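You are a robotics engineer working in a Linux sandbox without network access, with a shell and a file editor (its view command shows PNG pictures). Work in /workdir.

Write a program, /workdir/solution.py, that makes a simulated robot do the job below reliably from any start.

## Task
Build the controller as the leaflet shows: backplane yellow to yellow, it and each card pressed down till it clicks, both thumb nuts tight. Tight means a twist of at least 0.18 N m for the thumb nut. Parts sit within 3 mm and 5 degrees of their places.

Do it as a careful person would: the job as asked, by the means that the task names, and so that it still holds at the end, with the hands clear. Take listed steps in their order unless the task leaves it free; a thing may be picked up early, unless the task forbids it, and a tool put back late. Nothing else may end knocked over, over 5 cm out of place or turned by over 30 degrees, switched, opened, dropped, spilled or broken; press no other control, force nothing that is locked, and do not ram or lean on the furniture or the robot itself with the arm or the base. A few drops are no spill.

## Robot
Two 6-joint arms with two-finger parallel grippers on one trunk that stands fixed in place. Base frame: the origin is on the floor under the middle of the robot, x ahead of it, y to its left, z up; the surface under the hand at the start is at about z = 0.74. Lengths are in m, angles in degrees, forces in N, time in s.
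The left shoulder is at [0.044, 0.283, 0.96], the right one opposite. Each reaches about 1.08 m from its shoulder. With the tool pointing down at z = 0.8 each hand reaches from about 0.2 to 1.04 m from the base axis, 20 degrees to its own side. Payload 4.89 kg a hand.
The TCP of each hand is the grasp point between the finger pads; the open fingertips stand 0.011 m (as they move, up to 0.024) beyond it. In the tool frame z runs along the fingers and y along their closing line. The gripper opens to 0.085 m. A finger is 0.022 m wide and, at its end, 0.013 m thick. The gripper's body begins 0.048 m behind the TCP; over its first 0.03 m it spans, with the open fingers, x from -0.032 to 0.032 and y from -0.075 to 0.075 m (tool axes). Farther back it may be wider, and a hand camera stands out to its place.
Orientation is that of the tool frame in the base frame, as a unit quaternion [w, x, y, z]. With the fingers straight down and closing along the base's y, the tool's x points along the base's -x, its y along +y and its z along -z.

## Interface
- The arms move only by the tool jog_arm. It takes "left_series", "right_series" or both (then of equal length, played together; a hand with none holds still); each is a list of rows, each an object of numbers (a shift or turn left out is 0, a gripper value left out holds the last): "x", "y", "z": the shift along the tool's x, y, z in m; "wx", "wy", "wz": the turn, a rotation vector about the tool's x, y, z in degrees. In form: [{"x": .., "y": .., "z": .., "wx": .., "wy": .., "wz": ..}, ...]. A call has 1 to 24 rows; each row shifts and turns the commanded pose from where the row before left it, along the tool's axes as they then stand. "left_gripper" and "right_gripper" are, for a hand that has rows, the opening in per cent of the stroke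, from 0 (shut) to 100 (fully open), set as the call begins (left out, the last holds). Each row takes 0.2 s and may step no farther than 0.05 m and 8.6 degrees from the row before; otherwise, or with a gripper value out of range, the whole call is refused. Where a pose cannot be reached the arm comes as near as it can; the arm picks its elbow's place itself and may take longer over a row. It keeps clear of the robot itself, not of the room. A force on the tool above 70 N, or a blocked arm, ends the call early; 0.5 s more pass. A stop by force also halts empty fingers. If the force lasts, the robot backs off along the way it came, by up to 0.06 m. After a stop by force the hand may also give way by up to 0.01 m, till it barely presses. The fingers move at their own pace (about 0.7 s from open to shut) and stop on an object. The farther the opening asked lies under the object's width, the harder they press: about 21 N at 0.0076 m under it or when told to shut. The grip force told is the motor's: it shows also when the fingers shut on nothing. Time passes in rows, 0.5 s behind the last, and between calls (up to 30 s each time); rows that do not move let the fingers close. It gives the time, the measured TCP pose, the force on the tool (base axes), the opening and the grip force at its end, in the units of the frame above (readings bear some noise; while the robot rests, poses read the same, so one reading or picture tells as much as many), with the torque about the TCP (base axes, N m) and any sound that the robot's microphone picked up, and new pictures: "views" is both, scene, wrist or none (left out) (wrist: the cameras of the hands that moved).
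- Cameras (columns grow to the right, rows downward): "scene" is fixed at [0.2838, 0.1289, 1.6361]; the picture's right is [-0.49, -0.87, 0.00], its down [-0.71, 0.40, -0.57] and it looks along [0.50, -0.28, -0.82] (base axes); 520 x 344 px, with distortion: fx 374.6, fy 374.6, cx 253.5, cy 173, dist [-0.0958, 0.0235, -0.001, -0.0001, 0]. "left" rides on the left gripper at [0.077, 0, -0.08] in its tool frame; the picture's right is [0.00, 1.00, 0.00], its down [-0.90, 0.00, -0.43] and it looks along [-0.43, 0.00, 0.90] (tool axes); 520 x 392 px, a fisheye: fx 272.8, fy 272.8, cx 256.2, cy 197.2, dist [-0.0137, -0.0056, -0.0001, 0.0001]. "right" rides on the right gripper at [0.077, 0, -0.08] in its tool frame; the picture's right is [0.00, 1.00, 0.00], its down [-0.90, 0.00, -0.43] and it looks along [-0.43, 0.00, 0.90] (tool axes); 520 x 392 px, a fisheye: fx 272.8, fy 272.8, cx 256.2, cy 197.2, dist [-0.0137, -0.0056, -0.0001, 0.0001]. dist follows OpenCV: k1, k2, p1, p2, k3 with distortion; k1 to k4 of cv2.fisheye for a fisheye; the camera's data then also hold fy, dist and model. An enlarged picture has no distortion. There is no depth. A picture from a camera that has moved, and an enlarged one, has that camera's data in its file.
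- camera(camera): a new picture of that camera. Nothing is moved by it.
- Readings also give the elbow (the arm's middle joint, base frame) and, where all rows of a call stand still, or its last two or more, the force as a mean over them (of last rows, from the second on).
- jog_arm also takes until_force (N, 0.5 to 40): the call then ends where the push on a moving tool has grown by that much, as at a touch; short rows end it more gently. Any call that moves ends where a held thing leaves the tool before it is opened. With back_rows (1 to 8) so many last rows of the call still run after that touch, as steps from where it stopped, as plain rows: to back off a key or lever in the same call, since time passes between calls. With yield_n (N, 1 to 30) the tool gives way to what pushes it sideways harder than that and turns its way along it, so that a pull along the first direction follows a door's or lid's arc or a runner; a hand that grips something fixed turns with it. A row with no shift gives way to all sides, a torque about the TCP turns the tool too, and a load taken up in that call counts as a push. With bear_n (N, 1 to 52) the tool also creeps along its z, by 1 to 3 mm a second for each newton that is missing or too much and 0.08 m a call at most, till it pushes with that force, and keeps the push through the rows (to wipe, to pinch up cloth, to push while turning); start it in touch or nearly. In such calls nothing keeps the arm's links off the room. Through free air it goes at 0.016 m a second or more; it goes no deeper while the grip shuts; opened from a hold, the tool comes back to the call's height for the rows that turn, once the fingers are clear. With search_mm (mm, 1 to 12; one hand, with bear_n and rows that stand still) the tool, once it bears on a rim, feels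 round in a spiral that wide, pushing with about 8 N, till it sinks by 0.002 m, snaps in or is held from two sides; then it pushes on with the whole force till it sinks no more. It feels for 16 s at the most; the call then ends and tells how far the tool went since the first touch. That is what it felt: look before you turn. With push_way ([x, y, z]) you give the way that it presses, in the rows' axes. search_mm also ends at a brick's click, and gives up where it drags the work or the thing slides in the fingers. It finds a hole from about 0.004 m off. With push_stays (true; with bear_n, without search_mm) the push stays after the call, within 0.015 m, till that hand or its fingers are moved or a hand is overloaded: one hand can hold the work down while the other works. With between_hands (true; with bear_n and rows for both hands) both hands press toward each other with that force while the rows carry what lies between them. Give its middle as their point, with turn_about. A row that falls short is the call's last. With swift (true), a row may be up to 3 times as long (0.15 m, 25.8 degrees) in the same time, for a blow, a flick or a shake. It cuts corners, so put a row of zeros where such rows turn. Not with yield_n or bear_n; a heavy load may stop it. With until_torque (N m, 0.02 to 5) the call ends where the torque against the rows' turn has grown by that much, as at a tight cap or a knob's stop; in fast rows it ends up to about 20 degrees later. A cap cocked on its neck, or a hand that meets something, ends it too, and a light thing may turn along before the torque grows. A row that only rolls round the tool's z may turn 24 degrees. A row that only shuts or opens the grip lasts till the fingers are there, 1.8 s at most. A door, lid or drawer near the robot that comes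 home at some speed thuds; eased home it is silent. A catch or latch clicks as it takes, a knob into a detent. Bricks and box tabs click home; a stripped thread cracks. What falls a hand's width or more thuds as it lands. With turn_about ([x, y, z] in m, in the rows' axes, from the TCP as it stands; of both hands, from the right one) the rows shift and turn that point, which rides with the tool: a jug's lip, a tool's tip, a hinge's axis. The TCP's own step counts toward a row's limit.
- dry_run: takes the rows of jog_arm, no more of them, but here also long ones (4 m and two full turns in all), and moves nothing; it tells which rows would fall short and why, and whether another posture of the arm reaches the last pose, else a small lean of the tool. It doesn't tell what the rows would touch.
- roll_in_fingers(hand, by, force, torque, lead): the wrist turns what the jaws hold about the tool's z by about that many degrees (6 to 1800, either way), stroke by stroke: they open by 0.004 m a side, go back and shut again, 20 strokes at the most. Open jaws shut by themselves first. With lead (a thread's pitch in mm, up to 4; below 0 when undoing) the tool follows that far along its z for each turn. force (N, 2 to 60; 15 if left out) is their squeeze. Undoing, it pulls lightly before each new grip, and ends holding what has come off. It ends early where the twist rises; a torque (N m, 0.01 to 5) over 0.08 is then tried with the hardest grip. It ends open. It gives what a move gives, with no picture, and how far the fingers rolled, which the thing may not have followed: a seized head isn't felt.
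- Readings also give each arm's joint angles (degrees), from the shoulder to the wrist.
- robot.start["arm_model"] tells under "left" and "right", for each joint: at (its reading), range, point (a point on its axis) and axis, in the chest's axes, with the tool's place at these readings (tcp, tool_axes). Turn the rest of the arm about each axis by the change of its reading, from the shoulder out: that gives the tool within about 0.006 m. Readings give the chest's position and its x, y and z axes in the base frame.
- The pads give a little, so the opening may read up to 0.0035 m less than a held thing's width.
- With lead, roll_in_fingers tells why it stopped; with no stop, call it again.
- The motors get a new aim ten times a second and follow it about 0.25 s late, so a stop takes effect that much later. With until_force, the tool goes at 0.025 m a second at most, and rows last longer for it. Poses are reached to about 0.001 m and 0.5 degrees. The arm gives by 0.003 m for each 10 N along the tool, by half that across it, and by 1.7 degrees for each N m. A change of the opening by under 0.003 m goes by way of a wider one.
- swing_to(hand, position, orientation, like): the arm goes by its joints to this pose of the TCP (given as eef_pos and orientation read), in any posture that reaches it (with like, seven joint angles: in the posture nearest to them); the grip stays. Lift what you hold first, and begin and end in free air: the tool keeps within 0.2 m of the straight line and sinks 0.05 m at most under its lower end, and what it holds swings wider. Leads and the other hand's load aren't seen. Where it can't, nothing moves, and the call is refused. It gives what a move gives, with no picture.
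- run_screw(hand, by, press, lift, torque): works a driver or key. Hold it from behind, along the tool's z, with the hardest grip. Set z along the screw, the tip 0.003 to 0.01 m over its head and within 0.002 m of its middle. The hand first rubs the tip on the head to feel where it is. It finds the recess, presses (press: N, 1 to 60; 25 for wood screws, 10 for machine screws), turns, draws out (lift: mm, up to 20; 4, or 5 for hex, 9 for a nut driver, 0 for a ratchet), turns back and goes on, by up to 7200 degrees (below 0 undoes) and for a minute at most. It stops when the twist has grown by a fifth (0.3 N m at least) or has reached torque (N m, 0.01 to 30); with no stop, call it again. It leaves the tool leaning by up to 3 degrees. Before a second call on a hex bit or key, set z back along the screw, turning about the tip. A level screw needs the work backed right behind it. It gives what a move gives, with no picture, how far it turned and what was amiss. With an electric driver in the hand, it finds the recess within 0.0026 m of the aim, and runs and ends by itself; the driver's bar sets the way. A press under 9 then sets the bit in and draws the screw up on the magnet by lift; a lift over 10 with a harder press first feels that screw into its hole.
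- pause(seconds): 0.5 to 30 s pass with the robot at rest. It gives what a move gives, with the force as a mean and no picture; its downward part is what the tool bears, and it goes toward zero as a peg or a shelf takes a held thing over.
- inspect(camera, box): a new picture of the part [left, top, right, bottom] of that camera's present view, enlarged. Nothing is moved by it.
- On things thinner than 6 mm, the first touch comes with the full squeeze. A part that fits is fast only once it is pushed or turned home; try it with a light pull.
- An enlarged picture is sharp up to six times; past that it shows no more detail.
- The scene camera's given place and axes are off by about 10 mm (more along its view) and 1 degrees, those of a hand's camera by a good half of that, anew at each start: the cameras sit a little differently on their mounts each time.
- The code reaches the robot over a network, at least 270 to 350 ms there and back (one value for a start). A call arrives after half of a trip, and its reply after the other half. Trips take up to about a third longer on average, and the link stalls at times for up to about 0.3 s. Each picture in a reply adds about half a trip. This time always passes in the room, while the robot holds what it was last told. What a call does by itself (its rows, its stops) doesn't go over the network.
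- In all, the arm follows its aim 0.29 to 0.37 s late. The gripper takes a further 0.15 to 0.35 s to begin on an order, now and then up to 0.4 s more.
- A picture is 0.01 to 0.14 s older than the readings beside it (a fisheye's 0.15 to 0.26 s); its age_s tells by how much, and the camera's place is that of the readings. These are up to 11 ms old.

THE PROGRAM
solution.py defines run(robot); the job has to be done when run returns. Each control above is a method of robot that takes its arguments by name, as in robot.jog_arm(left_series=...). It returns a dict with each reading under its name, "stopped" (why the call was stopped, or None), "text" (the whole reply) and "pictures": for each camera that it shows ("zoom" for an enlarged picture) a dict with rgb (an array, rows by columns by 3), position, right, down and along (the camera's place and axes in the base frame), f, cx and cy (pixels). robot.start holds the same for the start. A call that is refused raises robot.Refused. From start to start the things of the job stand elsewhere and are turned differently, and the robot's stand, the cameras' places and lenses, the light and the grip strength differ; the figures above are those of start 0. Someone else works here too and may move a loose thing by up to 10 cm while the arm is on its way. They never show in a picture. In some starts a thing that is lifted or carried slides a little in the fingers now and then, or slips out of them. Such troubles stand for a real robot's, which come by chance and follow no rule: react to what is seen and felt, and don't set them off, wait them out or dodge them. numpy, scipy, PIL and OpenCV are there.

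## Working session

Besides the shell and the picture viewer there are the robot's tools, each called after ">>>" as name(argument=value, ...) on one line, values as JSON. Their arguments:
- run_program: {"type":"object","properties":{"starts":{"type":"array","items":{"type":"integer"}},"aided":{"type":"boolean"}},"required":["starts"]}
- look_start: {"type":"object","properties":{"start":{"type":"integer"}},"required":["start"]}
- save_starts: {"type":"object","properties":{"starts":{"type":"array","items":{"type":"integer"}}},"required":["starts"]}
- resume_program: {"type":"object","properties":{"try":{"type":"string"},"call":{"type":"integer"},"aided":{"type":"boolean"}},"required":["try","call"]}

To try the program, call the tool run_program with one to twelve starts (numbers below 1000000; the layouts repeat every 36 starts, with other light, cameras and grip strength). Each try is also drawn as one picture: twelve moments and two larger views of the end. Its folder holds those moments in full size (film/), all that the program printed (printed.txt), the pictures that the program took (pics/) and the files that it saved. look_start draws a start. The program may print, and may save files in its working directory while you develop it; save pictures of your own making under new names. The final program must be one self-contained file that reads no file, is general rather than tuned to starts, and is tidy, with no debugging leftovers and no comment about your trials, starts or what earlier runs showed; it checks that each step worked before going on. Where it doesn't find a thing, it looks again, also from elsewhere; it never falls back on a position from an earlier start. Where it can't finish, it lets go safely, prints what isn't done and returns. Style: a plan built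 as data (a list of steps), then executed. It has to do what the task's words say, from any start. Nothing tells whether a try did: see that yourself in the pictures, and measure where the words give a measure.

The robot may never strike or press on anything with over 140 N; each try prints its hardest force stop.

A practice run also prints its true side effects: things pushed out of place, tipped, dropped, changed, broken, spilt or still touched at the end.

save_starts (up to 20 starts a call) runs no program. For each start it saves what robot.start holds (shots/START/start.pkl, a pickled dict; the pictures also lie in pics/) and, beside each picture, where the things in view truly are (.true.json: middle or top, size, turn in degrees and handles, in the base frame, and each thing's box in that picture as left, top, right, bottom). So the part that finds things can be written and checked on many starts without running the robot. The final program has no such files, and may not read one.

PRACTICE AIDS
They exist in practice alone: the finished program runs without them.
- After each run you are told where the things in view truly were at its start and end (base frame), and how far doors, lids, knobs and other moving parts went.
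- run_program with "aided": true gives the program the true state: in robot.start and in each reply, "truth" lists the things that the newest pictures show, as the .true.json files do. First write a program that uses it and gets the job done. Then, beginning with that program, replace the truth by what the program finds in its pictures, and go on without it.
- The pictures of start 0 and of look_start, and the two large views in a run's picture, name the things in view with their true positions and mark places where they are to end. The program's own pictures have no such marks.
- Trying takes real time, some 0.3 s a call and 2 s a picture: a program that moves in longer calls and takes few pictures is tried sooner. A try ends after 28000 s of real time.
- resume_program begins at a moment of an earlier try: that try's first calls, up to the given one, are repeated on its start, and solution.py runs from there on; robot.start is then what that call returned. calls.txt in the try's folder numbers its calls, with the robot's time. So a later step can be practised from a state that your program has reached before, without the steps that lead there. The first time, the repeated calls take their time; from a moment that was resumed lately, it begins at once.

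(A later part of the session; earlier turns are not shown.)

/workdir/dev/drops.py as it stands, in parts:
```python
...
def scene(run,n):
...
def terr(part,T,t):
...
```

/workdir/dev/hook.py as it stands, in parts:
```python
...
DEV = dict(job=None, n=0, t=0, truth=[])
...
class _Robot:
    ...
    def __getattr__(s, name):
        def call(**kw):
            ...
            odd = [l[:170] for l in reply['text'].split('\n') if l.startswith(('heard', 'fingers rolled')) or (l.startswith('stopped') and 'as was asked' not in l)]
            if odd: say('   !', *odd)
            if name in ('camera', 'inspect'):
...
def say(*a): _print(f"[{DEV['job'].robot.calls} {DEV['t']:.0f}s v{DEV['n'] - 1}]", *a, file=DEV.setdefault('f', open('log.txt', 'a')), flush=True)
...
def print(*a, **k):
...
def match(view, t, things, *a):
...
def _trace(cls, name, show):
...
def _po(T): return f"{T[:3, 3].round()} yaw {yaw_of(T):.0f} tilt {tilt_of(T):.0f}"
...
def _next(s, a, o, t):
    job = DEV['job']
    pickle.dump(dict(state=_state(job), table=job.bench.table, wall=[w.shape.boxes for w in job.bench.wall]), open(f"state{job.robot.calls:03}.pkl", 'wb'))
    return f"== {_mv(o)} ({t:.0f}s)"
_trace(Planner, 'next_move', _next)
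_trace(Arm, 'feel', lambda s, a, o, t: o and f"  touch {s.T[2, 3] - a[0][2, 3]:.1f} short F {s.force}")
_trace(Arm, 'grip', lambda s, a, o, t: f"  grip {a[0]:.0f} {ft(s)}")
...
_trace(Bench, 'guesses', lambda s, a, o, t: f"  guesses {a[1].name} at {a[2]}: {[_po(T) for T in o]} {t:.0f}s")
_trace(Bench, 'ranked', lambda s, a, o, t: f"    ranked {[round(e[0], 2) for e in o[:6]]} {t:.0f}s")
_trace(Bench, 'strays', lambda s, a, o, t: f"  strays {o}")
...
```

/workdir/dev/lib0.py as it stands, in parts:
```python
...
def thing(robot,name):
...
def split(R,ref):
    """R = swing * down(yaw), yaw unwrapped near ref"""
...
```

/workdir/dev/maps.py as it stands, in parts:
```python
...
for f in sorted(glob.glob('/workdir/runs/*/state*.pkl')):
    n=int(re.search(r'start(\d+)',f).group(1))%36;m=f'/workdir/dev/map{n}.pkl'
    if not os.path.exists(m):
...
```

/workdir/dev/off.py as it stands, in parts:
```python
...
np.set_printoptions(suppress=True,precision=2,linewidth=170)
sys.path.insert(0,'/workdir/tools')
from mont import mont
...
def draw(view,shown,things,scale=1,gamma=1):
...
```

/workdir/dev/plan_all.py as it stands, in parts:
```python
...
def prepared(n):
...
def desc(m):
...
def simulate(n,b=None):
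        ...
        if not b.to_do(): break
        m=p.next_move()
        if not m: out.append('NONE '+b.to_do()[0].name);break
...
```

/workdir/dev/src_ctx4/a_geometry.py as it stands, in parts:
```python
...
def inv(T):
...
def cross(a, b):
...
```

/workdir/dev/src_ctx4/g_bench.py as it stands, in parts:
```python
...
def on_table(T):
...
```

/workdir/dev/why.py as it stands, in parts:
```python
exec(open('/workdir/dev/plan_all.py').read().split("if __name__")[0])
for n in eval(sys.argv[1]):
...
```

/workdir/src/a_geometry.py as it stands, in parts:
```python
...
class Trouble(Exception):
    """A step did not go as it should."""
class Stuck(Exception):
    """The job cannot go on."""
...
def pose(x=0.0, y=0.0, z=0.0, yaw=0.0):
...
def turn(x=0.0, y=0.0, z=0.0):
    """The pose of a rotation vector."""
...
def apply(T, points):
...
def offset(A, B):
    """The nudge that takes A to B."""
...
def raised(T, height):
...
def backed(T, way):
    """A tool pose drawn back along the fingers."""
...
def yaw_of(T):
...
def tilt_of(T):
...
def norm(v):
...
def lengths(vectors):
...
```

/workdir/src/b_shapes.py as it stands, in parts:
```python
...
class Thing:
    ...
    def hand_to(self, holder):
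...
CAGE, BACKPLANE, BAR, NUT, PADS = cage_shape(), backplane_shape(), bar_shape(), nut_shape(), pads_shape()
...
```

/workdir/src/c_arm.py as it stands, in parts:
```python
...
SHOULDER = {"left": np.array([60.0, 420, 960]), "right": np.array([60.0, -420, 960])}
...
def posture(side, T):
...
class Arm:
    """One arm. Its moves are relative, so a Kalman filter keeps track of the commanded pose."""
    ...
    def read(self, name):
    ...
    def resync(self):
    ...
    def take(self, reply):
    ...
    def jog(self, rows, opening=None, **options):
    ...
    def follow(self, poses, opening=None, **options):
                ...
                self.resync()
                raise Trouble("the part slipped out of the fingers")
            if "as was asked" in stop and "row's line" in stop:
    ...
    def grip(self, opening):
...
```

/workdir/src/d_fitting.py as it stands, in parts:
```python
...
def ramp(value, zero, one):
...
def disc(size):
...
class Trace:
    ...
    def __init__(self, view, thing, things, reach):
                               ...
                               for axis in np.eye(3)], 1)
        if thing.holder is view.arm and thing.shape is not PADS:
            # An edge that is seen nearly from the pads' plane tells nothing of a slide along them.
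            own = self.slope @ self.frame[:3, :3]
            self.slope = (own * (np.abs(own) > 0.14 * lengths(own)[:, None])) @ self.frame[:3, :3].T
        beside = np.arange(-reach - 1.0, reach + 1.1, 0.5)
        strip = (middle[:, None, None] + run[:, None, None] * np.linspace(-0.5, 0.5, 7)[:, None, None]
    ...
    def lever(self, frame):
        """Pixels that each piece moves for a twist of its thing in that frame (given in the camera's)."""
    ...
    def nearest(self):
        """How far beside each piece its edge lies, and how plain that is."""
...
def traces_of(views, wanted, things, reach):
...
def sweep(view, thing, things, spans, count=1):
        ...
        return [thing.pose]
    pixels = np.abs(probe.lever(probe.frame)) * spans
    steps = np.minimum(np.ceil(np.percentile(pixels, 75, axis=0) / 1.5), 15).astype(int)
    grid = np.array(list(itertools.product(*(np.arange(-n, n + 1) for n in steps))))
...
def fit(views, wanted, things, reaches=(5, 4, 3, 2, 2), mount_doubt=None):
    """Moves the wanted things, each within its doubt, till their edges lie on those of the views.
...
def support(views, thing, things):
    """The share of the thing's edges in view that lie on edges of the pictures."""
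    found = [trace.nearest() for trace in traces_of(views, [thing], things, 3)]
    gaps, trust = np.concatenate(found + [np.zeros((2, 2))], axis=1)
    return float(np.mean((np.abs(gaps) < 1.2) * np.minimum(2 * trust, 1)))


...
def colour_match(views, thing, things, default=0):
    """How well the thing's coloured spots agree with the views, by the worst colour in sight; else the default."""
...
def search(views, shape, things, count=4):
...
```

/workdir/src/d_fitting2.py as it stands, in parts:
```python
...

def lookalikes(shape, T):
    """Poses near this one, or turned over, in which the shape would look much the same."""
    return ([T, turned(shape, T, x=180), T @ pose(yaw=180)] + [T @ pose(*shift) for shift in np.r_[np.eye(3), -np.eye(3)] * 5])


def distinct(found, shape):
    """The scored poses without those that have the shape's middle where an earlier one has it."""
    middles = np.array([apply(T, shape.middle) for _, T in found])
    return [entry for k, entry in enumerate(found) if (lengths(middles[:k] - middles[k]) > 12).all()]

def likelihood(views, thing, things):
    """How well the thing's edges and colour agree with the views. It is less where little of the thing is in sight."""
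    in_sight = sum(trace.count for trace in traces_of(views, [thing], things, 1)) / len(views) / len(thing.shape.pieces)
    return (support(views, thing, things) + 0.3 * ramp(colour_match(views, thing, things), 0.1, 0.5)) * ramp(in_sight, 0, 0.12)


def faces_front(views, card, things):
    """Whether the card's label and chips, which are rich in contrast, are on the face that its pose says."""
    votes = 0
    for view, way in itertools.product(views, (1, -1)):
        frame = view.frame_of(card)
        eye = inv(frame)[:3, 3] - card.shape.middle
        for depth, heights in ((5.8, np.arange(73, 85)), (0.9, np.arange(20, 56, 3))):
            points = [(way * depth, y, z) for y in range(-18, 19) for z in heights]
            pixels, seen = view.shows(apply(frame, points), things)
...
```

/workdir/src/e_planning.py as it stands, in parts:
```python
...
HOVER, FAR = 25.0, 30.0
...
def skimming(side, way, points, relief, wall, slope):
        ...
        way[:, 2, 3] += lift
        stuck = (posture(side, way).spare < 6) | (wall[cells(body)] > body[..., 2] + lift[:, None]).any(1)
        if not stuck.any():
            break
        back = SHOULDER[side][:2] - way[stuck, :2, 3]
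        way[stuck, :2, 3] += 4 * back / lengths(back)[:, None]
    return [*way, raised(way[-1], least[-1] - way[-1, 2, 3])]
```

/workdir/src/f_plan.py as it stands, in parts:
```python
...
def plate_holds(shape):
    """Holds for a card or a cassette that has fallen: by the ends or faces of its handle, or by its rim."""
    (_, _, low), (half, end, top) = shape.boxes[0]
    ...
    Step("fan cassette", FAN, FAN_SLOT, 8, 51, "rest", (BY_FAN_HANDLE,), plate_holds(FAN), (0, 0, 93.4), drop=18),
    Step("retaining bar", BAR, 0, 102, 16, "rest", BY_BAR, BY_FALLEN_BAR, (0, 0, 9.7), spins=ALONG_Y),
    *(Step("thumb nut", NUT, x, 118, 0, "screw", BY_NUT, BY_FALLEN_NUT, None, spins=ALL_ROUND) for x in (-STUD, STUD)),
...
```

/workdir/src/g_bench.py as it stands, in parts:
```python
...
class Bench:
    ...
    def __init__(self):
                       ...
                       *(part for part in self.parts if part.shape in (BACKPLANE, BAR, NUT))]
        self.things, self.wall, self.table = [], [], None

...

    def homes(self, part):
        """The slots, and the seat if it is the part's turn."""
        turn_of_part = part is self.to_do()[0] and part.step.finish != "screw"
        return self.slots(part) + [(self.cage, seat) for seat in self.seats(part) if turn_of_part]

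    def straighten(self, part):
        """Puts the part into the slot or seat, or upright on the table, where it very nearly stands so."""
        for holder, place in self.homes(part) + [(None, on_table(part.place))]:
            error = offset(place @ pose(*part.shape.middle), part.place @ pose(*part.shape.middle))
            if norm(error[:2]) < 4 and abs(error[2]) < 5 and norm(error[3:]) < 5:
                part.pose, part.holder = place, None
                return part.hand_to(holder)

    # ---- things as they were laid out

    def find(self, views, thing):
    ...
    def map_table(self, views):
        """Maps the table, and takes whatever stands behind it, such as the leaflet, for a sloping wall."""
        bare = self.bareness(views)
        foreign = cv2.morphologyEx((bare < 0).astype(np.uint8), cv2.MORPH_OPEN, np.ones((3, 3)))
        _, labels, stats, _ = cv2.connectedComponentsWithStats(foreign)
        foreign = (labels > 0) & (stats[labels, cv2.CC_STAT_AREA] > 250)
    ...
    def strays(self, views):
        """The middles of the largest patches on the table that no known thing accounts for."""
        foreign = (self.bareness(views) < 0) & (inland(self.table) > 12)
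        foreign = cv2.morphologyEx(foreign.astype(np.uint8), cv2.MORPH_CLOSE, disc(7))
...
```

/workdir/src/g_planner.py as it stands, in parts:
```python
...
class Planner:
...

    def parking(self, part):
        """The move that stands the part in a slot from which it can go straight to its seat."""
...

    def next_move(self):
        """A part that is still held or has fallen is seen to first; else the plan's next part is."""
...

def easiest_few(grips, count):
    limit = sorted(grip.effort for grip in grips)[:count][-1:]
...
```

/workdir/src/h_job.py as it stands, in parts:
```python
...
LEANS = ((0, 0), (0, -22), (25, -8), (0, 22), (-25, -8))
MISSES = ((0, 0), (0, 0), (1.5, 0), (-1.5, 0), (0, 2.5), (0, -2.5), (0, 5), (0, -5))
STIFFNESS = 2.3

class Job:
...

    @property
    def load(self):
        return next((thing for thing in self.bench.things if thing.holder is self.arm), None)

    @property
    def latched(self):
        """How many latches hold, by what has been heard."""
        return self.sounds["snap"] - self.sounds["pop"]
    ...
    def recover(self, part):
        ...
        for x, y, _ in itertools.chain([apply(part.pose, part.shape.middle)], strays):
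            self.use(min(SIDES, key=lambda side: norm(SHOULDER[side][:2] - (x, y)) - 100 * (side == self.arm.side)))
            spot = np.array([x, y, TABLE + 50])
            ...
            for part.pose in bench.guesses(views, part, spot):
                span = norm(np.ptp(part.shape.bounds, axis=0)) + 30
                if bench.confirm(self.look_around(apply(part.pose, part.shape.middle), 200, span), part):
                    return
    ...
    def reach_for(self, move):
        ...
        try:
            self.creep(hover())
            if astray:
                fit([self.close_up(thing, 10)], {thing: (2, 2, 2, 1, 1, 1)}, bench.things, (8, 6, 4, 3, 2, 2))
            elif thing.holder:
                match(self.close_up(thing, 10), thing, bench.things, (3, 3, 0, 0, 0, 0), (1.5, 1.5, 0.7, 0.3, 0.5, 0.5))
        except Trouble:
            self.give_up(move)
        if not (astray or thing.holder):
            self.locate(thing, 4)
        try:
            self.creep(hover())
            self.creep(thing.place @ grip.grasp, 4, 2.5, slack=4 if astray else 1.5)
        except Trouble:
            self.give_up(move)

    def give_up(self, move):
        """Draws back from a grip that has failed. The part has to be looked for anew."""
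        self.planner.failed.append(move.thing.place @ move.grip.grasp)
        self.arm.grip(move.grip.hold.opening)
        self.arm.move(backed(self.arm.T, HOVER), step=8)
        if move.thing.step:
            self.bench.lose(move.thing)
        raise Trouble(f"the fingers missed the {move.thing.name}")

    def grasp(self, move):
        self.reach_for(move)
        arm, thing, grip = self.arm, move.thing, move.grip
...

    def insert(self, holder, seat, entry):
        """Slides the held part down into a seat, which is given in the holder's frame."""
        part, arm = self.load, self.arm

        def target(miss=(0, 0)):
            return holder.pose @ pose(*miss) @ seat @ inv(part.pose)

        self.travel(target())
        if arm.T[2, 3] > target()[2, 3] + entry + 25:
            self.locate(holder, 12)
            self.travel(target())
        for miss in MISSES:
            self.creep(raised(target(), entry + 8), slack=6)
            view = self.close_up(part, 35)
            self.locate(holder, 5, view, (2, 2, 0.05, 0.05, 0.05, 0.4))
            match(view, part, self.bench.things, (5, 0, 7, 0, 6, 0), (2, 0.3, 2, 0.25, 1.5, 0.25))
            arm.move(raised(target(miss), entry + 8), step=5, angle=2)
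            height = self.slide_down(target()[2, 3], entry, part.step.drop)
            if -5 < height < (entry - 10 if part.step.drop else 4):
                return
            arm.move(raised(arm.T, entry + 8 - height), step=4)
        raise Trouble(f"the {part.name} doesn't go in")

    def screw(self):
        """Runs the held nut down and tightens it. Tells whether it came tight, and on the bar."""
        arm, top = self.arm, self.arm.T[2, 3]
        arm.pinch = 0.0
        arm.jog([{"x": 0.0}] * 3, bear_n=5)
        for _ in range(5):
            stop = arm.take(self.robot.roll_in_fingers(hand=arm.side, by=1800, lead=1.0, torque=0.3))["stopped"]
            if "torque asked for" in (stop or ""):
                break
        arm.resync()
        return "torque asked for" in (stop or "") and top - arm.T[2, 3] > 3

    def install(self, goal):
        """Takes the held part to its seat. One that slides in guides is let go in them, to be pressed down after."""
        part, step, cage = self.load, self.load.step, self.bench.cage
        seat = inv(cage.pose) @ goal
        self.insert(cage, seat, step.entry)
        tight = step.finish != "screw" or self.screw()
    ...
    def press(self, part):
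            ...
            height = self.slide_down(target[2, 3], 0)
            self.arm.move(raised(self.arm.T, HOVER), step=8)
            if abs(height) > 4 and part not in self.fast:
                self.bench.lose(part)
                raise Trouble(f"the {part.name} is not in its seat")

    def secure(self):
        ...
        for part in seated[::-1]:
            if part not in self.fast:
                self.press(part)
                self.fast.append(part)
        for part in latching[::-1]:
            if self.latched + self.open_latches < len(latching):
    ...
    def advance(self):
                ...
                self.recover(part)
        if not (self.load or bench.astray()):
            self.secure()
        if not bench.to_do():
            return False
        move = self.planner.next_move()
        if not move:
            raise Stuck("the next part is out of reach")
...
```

```bash
cd /workdir && cat > /tmp/e2.py <<'EOF'
import sys;sys.path.insert(0,'/workdir/tools')
from ed import *
sub('src/e_planning.py',("""        stuck = (posture(side, way).spare < 6) | (wall[cells(body)] > body[..., 2] + lift[:, None]).any(1)
""","""        beyond = np.maximum(0, 6 - posture(side, way).spare)
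        stuck = (beyond > 0) | (wall[cells(body)] > body[..., 2] + lift[:, None]).any(1)
"""),("""        way[stuck, :2, 3] += 4 * back / lengths(back)[:, None]
""","""        way[stuck, :2, 3] += back * ((4 + beyond[stuck] / 2) / lengths(back))[:, None]
"""))
sub('src/d_fitting.py',("""        if thing.holder is view.arm and thing.shape is not PADS:
            # An edge that is seen nearly from the pads' plane tells nothing of a slide along them.
            own = self.slope @ self.frame[:3, :3]
            self.slope = (own * (np.abs(own) > 0.14 * lengths(own)[:, None])) @ self.frame[:3, :3].T
""","""        self.worth = np.ones(self.count)
        if thing.holder is view.arm and thing.shape is not PADS:
            # An edge that is seen nearly from the pads' plane tells nothing of a slide along them.
            own = self.slope @ self.frame[:3, :3]
            own *= np.abs(own) > 0.14 * lengths(own)[:, None]
            self.slope, self.worth = own @ self.frame[:3, :3].T, np.where(own[:, ::2].any(1), 1, 0.3)
"""),("""    pixels = np.abs(probe.lever(probe.frame)) * spans
""","""    pixels = np.abs(probe.lever(probe.frame))[probe.worth == probe.worth.max()] * spans
"""),("""    found = [trace.nearest() for trace in traces_of(views, [thing], things, 3)]
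    gaps, trust = np.concatenate(found + [np.zeros((2, 2))], axis=1)
    return float(np.mean((np.abs(gaps) < 1.2) * np.minimum(2 * trust, 1)))
""","""    found = [(*trace.nearest(), trace.worth) for trace in traces_of(views, [thing], things, 3)]
    gaps, trust, worth = np.concatenate(found + [[[0], [0], [2]]], axis=1)
    return float(np.average((np.abs(gaps) < 1.2) * np.minimum(2 * trust, 1), weights=worth))
"""))
between_('src/d_fitting2.py','def lookalikes','def distinct','''def lookalikes(shape, T):
    """Poses near this one, or turned over, in which the shape would look much the same."""
    ways = (T, turned(shape, T, x=180), turned(shape, T, y=180), T @ pose(yaw=180))[:2 if shape is NUT else 4]
    near = [T @ pose(x, y) for x, y in ((5, 0), (-5, 0), (0, 5), (0, -5))]
    return [way @ pose(z=z) for way in ways for z in (0, 5, -5)] + near


''')
between_('src/d_fitting2.py','def likelihood','def faces_front','''def likelihood(views, thing, things):
    """How well the thing's edges and colour agree with the views.

    It is less where little of the thing is in sight, where it would float and where it would lie inside another.
    """
    in_sight = sum(trace.count for trace in traces_of(views, [thing], things, 1)) / len(views) / len(thing.shape.pieces)
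    agreement = support(views, thing, things) + 0.3 * ramp(colour_match(views, thing, things), 0.1, 0.5)
    over, beside = (clearance(thing.shape.boxes, thing.place, others)
                    for others in ([BENCH_TOP], [other for other in things if other is not thing]))
    amiss = max(0, -over - 2.5, -beside - 7.5, min(over, beside) - 4)
    return agreement * ramp(in_sight, 0, 0.12) - min(0.04 * amiss, 0.4)


''')
sub('src/g_bench.py',("self.things, self.wall, self.table = [], [], None","self.things, self.wall = [], []\n        self.table = self.clutter = None"))
between_('src/g_bench.py','    def homes','    # ---- things as','''    def homes(self, part):
        """The free slots, and the seat if it is the part's turn."""
        return self.slots(part) + [(self.cage, seat) for seat in self.seats(part) if part is self.to_do()[0]]

    def straighten(self, part):
        """Puts the part into the slot or seat, or upright on the table, where it very nearly stands so."""
        middle = pose(*part.shape.middle)
        for holder, place in self.homes(part) + [(None, on_table(part.place))]:
            error = offset(place @ middle, part.place @ middle)
            on_stud = holder and part.shape is NUT and norm(error[:2]) < 6 and -10 < error[2] < 3
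            if on_stud or norm(error[:2]) < 4 and abs(error[2]) < 5 and norm(error[3:]) < 5:
                part.pose, part.holder = raised(place, error[2] if on_stud else 0), None
                return part.hand_to(holder)

''')
sub('src/g_bench.py',("""        bare = self.bareness(views)
        foreign = cv2.morphologyEx((bare < 0)""","""        bare = self.bareness(views)
        self.clutter = cv2.dilate((bare < 0).astype(np.uint8), disc(5)) > 0
        foreign = cv2.morphologyEx((bare < 0)"""),
 ("""on the table that no known thing accounts for.\"\"\"
        foreign = (self.bareness(views) < 0) & (inland(self.table) > 12)""","""on the table that were bare, and that no known thing accounts for.\"\"\"
        foreign = (self.bareness(views) < 0) & self.table & ~self.clutter"""))
between_('src/g_planner.py','    def next_move','def easiest_few','''    def rescue(self):
        """The move that sees to a part that is still held or has fallen, if one can be made yet."""
        bench = self.bench
        held = [part for part in bench.parts if isinstance(part.holder, Arm)]
        for part in held or bench.astray():
            direct = part is bench.to_do()[0] and not held and self.route(part)
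            move = direct or self.parking(part) or self.staging(part) or self.spreading(part)
            if move:
                return move
        return None

    def next_move(self):
        """The next move for the first part of the plan that is not yet in the cage."""
        first = self.bench.to_do()[0]
        return (first is self.bench.parts[0] and self.preparation() or self.route(first) or self.parking(first)
                or not first.holder and (self.staging(first) or self.raking(first)) or self.dragging())


''')
sub('src/h_job.py',("MISSES = ((0, 0), (0, 0), (1.5, 0), (-1.5, 0), (0, 2.5), (0, -2.5), (0, 5), (0, -5))\nSTIFFNESS = 2.3","STIFFNESS, PITCH = 2.3, 1.0"),
 ("""key=lambda side: norm(SHOULDER[side][:2] - (x, y)) - 100 * (side == self.arm.side)))""","""key=lambda side: max(800, norm(SHOULDER[side][:2] - (x, y))) - (side == self.arm.side)))"""),
 ("""                span = norm(np.ptp(part.shape.bounds, axis=0)) + 30
""","""                span = max(160, norm(np.ptp(part.shape.bounds, axis=0)) + 30)
"""))
between_('src/h_job.py','        try:\n            self.creep(hover())\n            if astray','    def grasp','''        try:
            self.creep(hover())
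        except Trouble:
            self.give_up(move, astray)
        if astray:
            fit([self.close_up(thing, 10)], {thing: (2, 2, 2, 1, 1, 1)}, bench.things, (8, 6, 4, 3, 2, 2))
        elif thing.holder:
            match(self.close_up(thing, 10), thing, bench.things, (3, 3, 0, 0, 0, 0), (1.5, 1.5, 0.7, 0.3, 0.5, 0.5))
        else:
            self.locate(thing, 4)
        for aside in (0, 2, -2):
            with contextlib.suppress(Trouble):
                self.creep(hover() @ pose(y=aside))
                return self.creep(thing.place @ grip.grasp @ pose(y=aside), 4, 2.5, slack=4 if astray else 1.5)
        self.give_up(move, astray)

    def give_up(self, move, lost):
        """Draws back from a grip that has failed. A part whose place is in doubt has to be looked for anew."""
        self.planner.failed.append(move.thing.place @ move.grip.grasp)
        self.arm.grip(move.grip.hold.opening)
        self.arm.move(backed(self.arm.T, HOVER), step=8)
        if lost and move.thing.step:
            self.bench.lose(move.thing)
        raise Trouble(f"the fingers missed the {move.thing.name}")

''')
sub('src/h_job.py',("""< 2.5:
            self.give_up(move)""","""< 2.5:
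            self.give_up(move, lost=True)"""))
between_('src/h_job.py','    def insert','    def park','''    def insert(self, holder, seat, entry):
        """Slides the held part down into a seat in the holder. If it is held up, it tries again beside that touch."""
        part, arm, aside = self.load, self.arm, 0

        def target(*miss):
            return holder.pose @ pose(*miss) @ seat @ inv(part.pose)

        self.travel(target())
        if arm.T[2, 3] > target()[2, 3] + entry + 25:
            self.locate(holder, 12)
            self.travel(target())
        for along in (0, 0, 0, 1.5, -1.5, 0, 2.5, -2.5):
            self.creep(raised(target(), entry + 8), slack=6)
            view = self.close_up(part, 35)
            self.locate(holder, 5, view, (2, 2, 0.05, 0.05, 0.05, 0.4))
            match(view, part, self.bench.things, (5, 0, 7, 0, 6, 0), (2, 0.3, 2, 0.25, 1.5, 0.25))
            arm.move(raised(target(along, aside), entry + 8), step=5, angle=2)
            height = self.slide_down(target()[2, 3], entry, part.step.drop)
            if -5 < height < (entry - 10 if part.step.drop else 4):
                return
            aside -= (2 if part.step.drop else 1) * np.sign(apply(inv(holder.pose), arm.touch)[1])
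            arm.move(raised(arm.T, entry + 8 - height), step=4)
        raise Trouble(f"the {part.name} doesn't go in")

    def screw(self, start):
        """Runs the held nut down from that pose in the cage, and tightens it on the bar."""
        nut, arm, turns, stop = self.load, self.arm, 0, ""
        arm.pinch = 0.0
        arm.jog([{"x": 0.0}] * 3, bear_n=5)
        for _ in range(5):
            if not stop and turns < 10:
                reply = arm.take(self.robot.roll_in_fingers(hand=arm.side, by=1800, lead=PITCH, torque=0.3))
                turns, stop = turns + reply["fingers rolled"] / 360, reply["stopped"] or ""
        arm.resync()
        self.let_go(self.bench.cage)
        nut.pose = raised(start, -min(turns * PITCH, 6))
        if "torque asked for" not in stop or nut.pose[2, 3] > nut.step.z - 3:
            self.bench.lose(nut)
            raise Trouble(f"the {nut.name} did not come tight")
        self.fast.append(nut)

    def tighten(self, nut):
        """Tightens a nut that is already on its stud."""
        grips, start = self.planner.usable(BY_NUT[:1], [nut.place], self.bench.others(nut)), nut.pose
        if not grips:
            raise Stuck(f"the {nut.name} is out of reach")
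        self.grasp(Move("screw", nut, easiest_few(grips, 1)[0]))
        self.screw(start)

    def install(self, goal):
        """Takes the held part to its seat. One that slides in guides is let go in them, to be pressed down after."""
        part, step, cage = self.load, self.load.step, self.bench.cage
        seat = inv(cage.pose) @ goal
        self.insert(cage, seat, step.entry)
        if step.finish == "screw":
            return self.screw(seat)
        self.let_go(cage)
        part.pose = seat
        if not step.drop:
            self.fast.append(part)

''')
sub('src/h_job.py',("""            if part not in self.fast:
                self.press(part)
                self.fast.append(part)
""","""            if part not in self.fast and part.step.finish == "screw":
                self.tighten(part)
            elif part not in self.fast:
                self.press(part)
                self.fast.append(part)
"""),("""        self.arm.move(raised(self.arm.T, HOVER), step=8)

    # ---- the whole""","""        self.arm.move(raised(self.arm.T, HOVER), step=8)
        self.locate(move.thing, 12)

    # ---- the whole"""),
("""        if not (self.load or bench.astray()):
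            self.secure()
        if not bench.to_do():
            return False
        move = self.planner.next_move()
""","""        move = self.planner.rescue()
        if not (move or self.load):
            self.secure()
            if not bench.to_do():
                return False
            move = self.planner.next_move()
"""))
sub('src/c_arm.py',("""    @property
    def dropped""","""    @property
    def touch(self):
        \"\"\"A point on the line along which the force on the tool acts.\"\"\"
        return self.T[:3, 3] + 1000 * np.cross(self.force, self.read("wrist_torque")) / max(1, norm(self.force) ** 2)

    @property
    def dropped"""))
sub('dev/hook.py',("_trace(Planner, 'next_move', _next)","_trace(Planner, 'next_move', _next)\n_trace(Planner, 'rescue', lambda s, a, o, t: (o or s.bench.astray()) and _next(s, a, o, t) + ' rescue')"),
 ("[round(e[0], 2) for e in o[:6]]","[(round(float(e[0]), 2), round(tilt_of(e[1]))) for e in o[:5]]"),
 ("            if odd: say","            odd += [l[:250] for l in reply['text'].split('\\n') if 'out of reach' in l]\n            if odd: say"),
 ("table=job.bench.table, wall","table=job.bench.table, clutter=job.bench.clutter, wall"))
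sub('dev/plan_all.py',("m=p.next_move()","m=p.rescue() or p.next_move()"))
EOF
python3 /tmp/e2.py && grep -rn "rolled" dev/*.py runs/0[01]*/printed.txt 2>/dev/null | cut -c1-200 | head -8; OMP_NUM_THREADS=1 python3 /tmp/t1.py | cut -c1-200 | awk 'NR%7<=3 && NR%7>0'
```

```text
dev/hook.py:18:            odd = [l[:170] for l in reply['text'].split('\n') if l.startswith(('heard', 'fingers rolled')) or (l.startswith('stopped') and 'as was asked' not in l)]
runs/017_start0/printed.txt:5:roll t 490.1 cmd [652.9 -42.  883.7] d [-1.1 -0.8 -2.8] F [-0.7  0.1 -0.4] T [0.   0.01 0.01] w 40.3  fingers rolled: 1080.0 strokes: 7
runs/017_start0/printed.txt:6:['time: 490.1', 'chest position: [0.0006, 0.0007, 0.9609]', 'chest axes: [[1.0, 0.0, 0.0], [0.0, 1.0, 0.0], [0.0, 0.0, 1.0]]', 'fingers rolled: 1080.0', 'strokes: 7'] {'s
runs/017_start0/printed.txt:7:roll t 552.3 cmd [652.9 -42.  883.7] d [ 0.2  0.1 -3.7] F [ 0.7 -0.9  0.2] T [ 0.03 -0.02  0.  ] w 40.3  fingers rolled: 900.0 strokes: 6
runs/017_start0/printed.txt:8:['time: 552.3', 'chest position: [0.0006, 0.0007, 0.9609]', 'chest axes: [[1.0, 0.0, 0.0], [0.0, 1.0, 0.0], [0.0, 0.0, 1.0]]', 'fingers rolled: 900.0', 'strokes: 6'] {'st
runs/017_start0/printed.txt:9:roll t 622.9 cmd [652.9 -42.  883.7] d [-1.2  0.2 -5.1] F [-0.6  0.6  0.1] T [0.01 0.01 0.01] w 39.9  fingers rolled: 900.0 strokes: 6
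runs/017_start0/printed.txt:10:['time: 622.9', 'chest position: [0.0006, 0.0007, 0.9609]', 'chest axes: [[1.0, 0.0, 0.0], [0.0, 1.0, 0.0], [0.0, 0.0, 1.0]]', 'fingers rolled: 900.0', 'strokes: 6'] {'s
runs/019_start0/printed.txt:1:roll t 659.6 cmd [651.6 -41.1 878.9] d [ 0.9 -0.5 -2. ] F [0.2 0.  1.1] T [0.01 0.01 0.01] w 40.4 STOP fingers rolled: 245.0 strokes: 5 stopped: the twist at the wrist ro
34 [ 0.  0.  0.  0. -0.  0.] -> [ 0.17 -0.08 -0.17  0.03 -0.28  0.18] sup 0.76 n 117 info 13 0.43 tilt 0.5 [-1.12  1.67  3.53]
34 [-1.    0.    3.18  0.    3.75  0.  ] -> [-0.65  0.05  3.03 -0.01  4.1  -0.04] sup 0.91 n 135 info 11 0.88 tilt 4.1 [-0.82 -0.78 -0.95]
34 [0.   0.   1.27 0.   4.5  0.  ] -> [-0.19  0.05  1.47  0.01  5.62 -0.06] sup 0.88 n 135 info 11 0.89 tilt 5.6 [-0.47 -2.37  0.24]
35 [ 0. -0.  0. -0.  0.  0.] -> [ 0.01 -0.02 -0.22  0.07  0.06  0.11] sup 0.69 n 115 info 13 0.30 tilt 0.2 [0.1  1.25 4.02]
35 [ 0.   -0.    1.91 -0.    4.5   0.  ] -> [ 0.09  0.09  2.27 -0.07  4.59 -0.12] sup 0.86 n 135 info 11 0.80 tilt 4.5 [ 0.57 -2.23  0.24]
35 [-1.   -0.    3.82 -0.    3.   -0.  ] -> [-0.93  0.1   3.66 -0.05  3.69 -0.12] sup 0.87 n 137 info 13 0.81 tilt 3.6 [ 0.21 -0.56 -0.91]
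36 [ 0.  0.  0.  0.  0. -0.] -> [-0.29  0.1   0.42  0.07 -0.33 -0.11] sup 0.78 n 135 info 11 0.64 tilt 0.6 [-0.   -1.37  0.45]
36 [-0.45  0.    1.91  0.   -2.4  -0.  ] -> [-0.21  0.07  1.79  0.02 -2.42 -0.1 ] sup 0.86 n 137 info 13 0.80 tilt 2.7 [-0.37  0.23 -0.21]
36 [ 0.91  0.    0.    0.   -1.2  -0.  ] -> [ 0.73  0.08  0.37  0.07 -1.25 -0.08] sup 0.78 n 135 info 11 0.71 tilt 1.5 [ 0.08 -1.68  0.69]
```

```bash
cd /workdir && sed -n 6p runs/017_start0/printed.txt | cut -c1-900; grep -h "^roll" runs/019_start0/printed.txt runs/017_start0/printed.txt| cut -c1-220; cat > dev/drops2.py <<'EOF'
exec(open('/workdir/dev/drops.py').read().split("if __name__")[0])
from plan_all import prepared
for a in eval(sys.argv[1]):
    s,n=a.split('.');b,V,part,at,t=scene(f'027_start{s}',n);t0=time.time()
    if not t: continue
    G=b.guesses(V,part,np.r_[at[:2,3],790]);t1=time.time();out=[]
    for part.pose in G:
        sc=likelihood(V,part,b.things+[part]);ok=b.confirm(V,part);out.append(f"{sc:.2f} {ok} {terr(part,part.place,t)} yaw {yaw_of(part.place):.0f}/{t['yaw']} {part.holder and part.holder.name}")
        if ok:
            pickle.dump((part.place,),open(f'/workdir/dev/found{a}.pkl','wb'));cv2.imwrite(f'/tmp/f{a}.png',cv2.resize(draw(V[0],[part],b.things),(346,346),interpolation=cv2.INTER_AREA))
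            break
    print(a,part.name,f'{t1-t0:.0f}s',' | '.join(out),flush=True)
EOF
sed -i '/^from plan_all/d' dev/drops2.py; export OMP_NUM_THREADS=1; (timeout 3000 python3 dev/drops2.py "ALL[::2]" > /tmp/d1.txt 2>&1 &); (timeout 3000 python3 dev/drops2.py "ALL[1::2]" > /tmp/d2.txt 2>&1 &) ; sleep 5
```

```text
['time: 490.1', 'chest position: [0.0006, 0.0007, 0.9609]', 'chest axes: [[1.0, 0.0, 0.0], [0.0, 1.0, 0.0], [0.0, 0.0, 1.0]]', 'fingers rolled: 1080.0', 'strokes: 7'] {'stopped': None, 'time': 490.1, 'chest position': [0.0006, 0.0007, 0.9609], 'chest axes': [[1.0, 0.0, 0.0], [0.0, 1.0, 0.0], [0.0, 0.0, 1.0]], 'fingers rolled': 1080.0, 'strokes': 7, 'pictures': {}}
roll t 659.6 cmd [651.6 -41.1 878.9] d [ 0.9 -0.5 -2. ] F [0.2 0.  1.1] T [0.01 0.01 0.01] w 40.4 STOP fingers rolled: 245.0 strokes: 5 stopped: the twist at the wrist rose to the torque asked for
roll t 490.1 cmd [652.9 -42.  883.7] d [-1.1 -0.8 -2.8] F [-0.7  0.1 -0.4] T [0.   0.01 0.01] w 40.3  fingers rolled: 1080.0 strokes: 7
roll t 552.3 cmd [652.9 -42.  883.7] d [ 0.2  0.1 -3.7] F [ 0.7 -0.9  0.2] T [ 0.03 -0.02  0.  ] w 40.3  fingers rolled: 900.0 strokes: 6
roll t 622.9 cmd [652.9 -42.  883.7] d [-1.2  0.2 -5.1] F [-0.6  0.6  0.1] T [0.01 0.01 0.01] w 39.9  fingers rolled: 900.0 strokes: 6
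```

```bash
cd /workdir && cat > dev/inject.py <<'EOF'


# ================================================================ drop injection
class _Done(BaseException): pass
INJ = dict(left=None, done=collections.Counter(), rng=None)
CAP, FIRST = 1500, (0, 1, 3, 5, 7, 9)
_grasp = Job.grasp
def _gr(self, move):
    if INJ['rng'] is None:
        INJ['rng'] = np.random.default_rng(int(abs(self.robot.start['right_ft_force'][0] * 1000 + self.robot.start['left_eef_pos'][0] * 1e5)))
        INJ['first'] = INJ['rng'].choice(FIRST); say('WINDOW', INJ['first'])
    _grasp(self, move); part = move.thing; INJ['left'] = None
    if part.step and move.manner != 'screw' and not INJ['done'][part]:
        k = self.bench.parts.index(part)
        if k >= INJ['first'] and INJ['rng'].random() < (0.35 if 1 <= k <= 6 and INJ['first'] == 0 else 0.8):
            INJ['left'] = INJ['rng'].uniform(1.5, 7); INJ['done'][part] += 1
Job.grasp = _gr
_follow = Arm.follow
def _fo(self, poses, opening=None, **options):
    job = DEV['job']
    if DEV['t'] > CAP and not job.load: raise _Done
    if INJ['left'] is None or not job.load or not self.pinch: return _follow(self, poses, opening, **options)
    rows = int(INJ['left'] / 0.2)
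    if rows >= len(poses) or options:
        INJ['left'] = None if options else max(0, INJ['left'] - 0.2 * len(poses) - 0.9); return _follow(self, poses, opening, **options)
    INJ['left'] = None
    _follow(self, poses[:max(1, rows)], opening)
    say('DROP', job.load.name, _po(job.load.place))
    self.jog([{'x': 0.0}] * 2, min(85, self.width + 14)); self.jog([{'x': 0.0}] * 2, 0); self.resync()
    if self.dropped: raise Trouble('the part slipped out of the fingers')
    say('CAUGHT', self.width)
    return _follow(self, poses[max(1, rows):] or poses[-1:], opening)
Arm.follow = _fo
_run2 = run
def run(robot):
    try: _run2(robot)
    except _Done: say('CAPPED')
EOF
cat > dev/sum.py <<'EOF'
import sys,glob,re
# sum.py runprefix [pattern]
for f in sorted(glob.glob(f'/workdir/runs/{sys.argv[1]}*/log.txt'),key=lambda f:int(re.search(r'start(\d+)',f).group(1))):
    out=[];L=open(f).read().split('\n');full=len(sys.argv)>2
    for l in L:
        m=re.match(r'\[(\d+) (\d+)s v(-?\d+)\] (.*)',l)
        if not m:
            if 'Error' in l: out.append(l)
            continue
        c,t,v,x=m.groups();x=x.strip()
        sh=lambda s:s.replace(' card','').replace('thumb ','').replace('retaining ','').replace(' cassette','').replace('air ','')
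        if x.startswith('== install'): out.append(sh(re.match(r'== install (.*?) (left|right)',x).group(1))[:3]+('*' if 'rescue' in x else ''))
        elif x.startswith('== none'): out.append('NONE')
        elif x.startswith('=='): out.append(sh('-'.join(re.match(r'== (\w+) (.*?) (left|right)',x).groups()[:2])))
        elif x.startswith('DROP'): out.append(f'\n   DROP@v{v}')
        elif x.startswith('confirm'):
            k=re.search(r'(True|False) .* tilt (\d+) holder (.*?) (?:err \[(.*?)\] yaw (\S+) tilt (\d+))? ?\d+s',x);e=k.group(4)
            e=f' e{sum(float(a)**2 for a in e.split())**.5:.0f} t{k.group(2)}/{k.group(6)}' if e else ' e?'
            out.append(f"<v{v} {'ok' if k.group(1)=='True' else 'no'}{e}{'' if k.group(3)=='None' else ' '+k.group(3).split()[-1]}>")
        elif x.startswith('>> Trouble'): out.append('['+sh(x[12:-1]).replace('the part slipped out of the fingers','slip').replace('the ','')[:45]+']')
        elif x.startswith(('>> Stopped','>> The con','CAPPED','CAUGHT','WINDOW')): out.append(x+f' {t}s')
        elif x.startswith('>> Not'): out.append(x[:60])
        elif x.startswith('strays'): out.append('strays')
        elif 'pop' in x: out.append('POP')
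        elif x.startswith('down at') and float(x.split()[-1])>20: out.append('^')
    print(f.split('/')[-2],' '.join(out))
EOF
python3 dev/sum.py 028_start3; python3 dev/sum.py 028_start12; sleep 420; cat /tmp/d1.txt /tmp/d2.txt
```

```text
028_start3 drag-cage lay-nut lay-nut bac [fingers missed backplane] <v24 ok e10 t179/0> NONE >> Stopped: the next part is out of reach. 275s >> Not done: backplane, red card, blue card, white card, gre
028_start12 lay-backplane drag-cage rake-bar lay-nut [slip] <v24 ok e3 t14/166> NONE >> Stopped: the next part is out of reach. 254s >> Not done: backplane, red card, blue card, white card, gre
0.0 yellow card 50s 1.20 True d 5.2 tilt 0/3 yaw -87/-87.0 None
0.3 fan cassette 65s 1.21 True d 1.0 tilt 120/120 yaw 28/-151.0 None
1.0 red card 58s 1.16 True d 0.4 tilt 68/67 yaw -81/-80.0 None
1.2 blue card 56s 1.14 True d 1.1 tilt 90/90 yaw 4/4.0 None
11.0 green card 52s 1.06 True d 3.1 tilt 25/25 yaw -83/-83.0 None
11.2 yellow card 50s 1.14 True d 1.7 tilt 92/92 yaw 106/117.0 None
11.4 backplane 57s 1.24 True d 0.8 tilt 0/0 yaw 85/85.0 None
0.4 thumb nut 28s 0.91 True d 144.3 tilt 76/180 yaw 110/141.0 None
1.1 yellow card 53s 1.18 True d 0.8 tilt 110/109 yaw 2/1.0 None
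1.3 air filter 62s 0.61 False d 267.9 tilt 72/90 yaw 179/-50.0 None | 0.60 False d 280.4 tilt 108/90 yaw 0/-50.0 None
11.1 white card 48s 0.85 True d 1.8 tilt 38/39 yaw -84/-83.0 None
3.0 yellow card 53s 1.09 True d 2.4 tilt 30/31 yaw -93/-93.0 None
3.4 retaining bar 45s 1.11 True d 2.2 tilt 0/0 yaw -72/108.0 None
5.1 yellow card 48s 1.08 True d 1.8 tilt 21/22 yaw -102/-102.0 None
5.3 air filter 45s 1.18 True d 2.2 tilt 90/90 yaw 58/-129.0 None
```

```bash
cd /workdir && cat > dev/drops3.py <<'EOF'
exec(open('/workdir/dev/drops.py').read().split("if __name__")[0])
exec(open('/workdir/dev/plan_all.py').read().split("if __name__")[0].split('\n',1)[1])
for a in eval(sys.argv[1]):
    f=f'/workdir/dev/found{a}.pkl'
    if not os.path.exists(f): continue
    s,n=a.split('.');b,V,part,at,t=scene(f'027_start{s}',n);t0=time.time();m=prepared(int(s));b.table,b.wall=m.table,m.wall
    part.pose=pickle.load(open(f,'rb'))[0];b.things.append(part);b.straighten(part);p=Planner(b);out=[]
    for k in range(4):
        m=p.rescue()
        if not m: out.append('NONE' if b.astray() else 'ok');break
        out.append(f'{m.manner} {desc(m)}>{180-tilt_of(m.goal@m.grip.grasp):.0f} w{m.grip.hold.width:.0f} e{m.grip.effort:.0f} tilt {tilt_of(m.goal):.0f}')
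        part.pose=m.goal.copy();b.straighten(part)
    print(a,part.name,f'{time.time()-t0:.0f}s',' | '.join(out),flush=True)
EOF
sleep 330; tail -n +8 /tmp/d1.txt; tail -n +9 /tmp/d2.txt; pgrep -f drops2 | wc -l
```

```text
3.1 green card 49s 1.11 True d 1.8 tilt 22/22 yaw -93/-93.0 None
5.0 white card 39s 1.14 True d 2.4 tilt 52/51 yaw -100/-101.0 None
5.2 blue card 45s 1.06 True d 1.1 tilt 33/33 yaw -102/-102.0 None
5.4 thumb nut 27s 1.19 True d 1.6 tilt 0/0 yaw 138/-162.0 None
6.1 blue card 51s 1.15 True d 0.6 tilt 69/70 yaw -130/-132.0 None
6.3 fan cassette 44s 1.15 True d 2.8 tilt 0/0 yaw 90/-90.0 cassette stand
7.1 red card 49s 1.21 True d 0.7 tilt 0/2 yaw -90/-90.0 card rack
6.0 white card 44s 1.16 True d 2.4 tilt 43/43 yaw -89/-90.0 None
6.2 green card 46s 1.00 True d 0.4 tilt 45/45 yaw -101/-101.0 None
7.0 green card 41s 1.14 True d 1.1 tilt 0/2 yaw -90/-90.0 card rack
7.2 blue card 47s 1.14 True d 1.4 tilt 1/1 yaw 11/11.0 None
7.4 thumb nut 32s 
9.1 yellow card 49s 1.19 True d 1.3 tilt 6/6 yaw -90/-90.0 None
9.3 fan cassette 54s 1.19 True d 1.1 tilt 95/94 yaw 90/90.0 None
2
```

```bash
cd /workdir && sleep 100; tail -n 2 /tmp/d1.txt; export OMP_NUM_THREADS=1; (timeout 450 python3 dev/drops3.py "ALL[::2]" > /tmp/d3.txt 2>&1 &); timeout 450 python3 dev/drops3.py "ALL[1::2]" > /tmp/d4.txt 2>&1; sleep 10; sort /tmp/d3.txt /tmp/d4.txt; python3 - <<'EOF'
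import glob,cv2,sys
sys.path.insert(0,'/workdir/tools')
from mont import mont
ims=[]
for f in sorted(glob.glob('/tmp/f*.*.png')):
    im=cv2.resize(cv2.imread(f),(260,260),interpolation=cv2.INTER_AREA);cv2.putText(im,f[6:-4],(4,16),0,.6,(0,255,255),2);ims.append(im)
mont(ims,'/workdir/v/a.png',6)
EOF
```

```text
9.0 red card 46s 1.09 True d 1.7 tilt 47/47 yaw -94/-93.0 None
9.2 white card 40s 1.01 True d 226.2 tilt 56/91 yaw -87/-177.0 None
0.0 yellow card 1s park l30>30 w48 e19 tilt 0 | ok
0.3 fan cassette 2s NONE
0.4 thumb nut 1s NONE
1.0 red card 1s park l58>10 w12 e29 tilt 0 | ok
1.1 yellow card 3s NONE
1.2 blue card 3s NONE
11.0 green card 1s park r20>5 w12 e10 tilt 0 | ok
11.1 white card 1s park l38>0 w48 e24 tilt 0 | ok
11.2 yellow card 2s NONE
11.4 backplane 0s ok
3.0 yellow card 1s park r8>35 w12 e4 tilt 0 | ok
3.1 green card 1s park r8>30 w48 e8 tilt 0 | ok
3.4 retaining bar 0s ok
5.0 white card 3s NONE
5.1 yellow card 1s park r21>0 w48 e16 tilt 0 | ok
5.2 blue card 1s park r18>15 w12 e9 tilt 0 | ok
5.3 air filter 1s park r30>60 w47 e24 tilt 0 | ok
5.4 thumb nut 0s ok
6.0 white card 1s park r22>25 w12 e11 tilt 0 | ok
6.1 blue card 1s NONE
6.2 green card 1s park r39>10 w12 e25 tilt 0 | ok
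6.3 fan cassette 0s ok
7.0 green card 0s ok
7.1 red card 0s ok
7.2 blue card 1s park r10>10 w12 e6 tilt 0 | ok
9.1 yellow card 1s park l9>15 w12 e12 tilt 0 | ok
9.3 fan cassette 2s NONE
```

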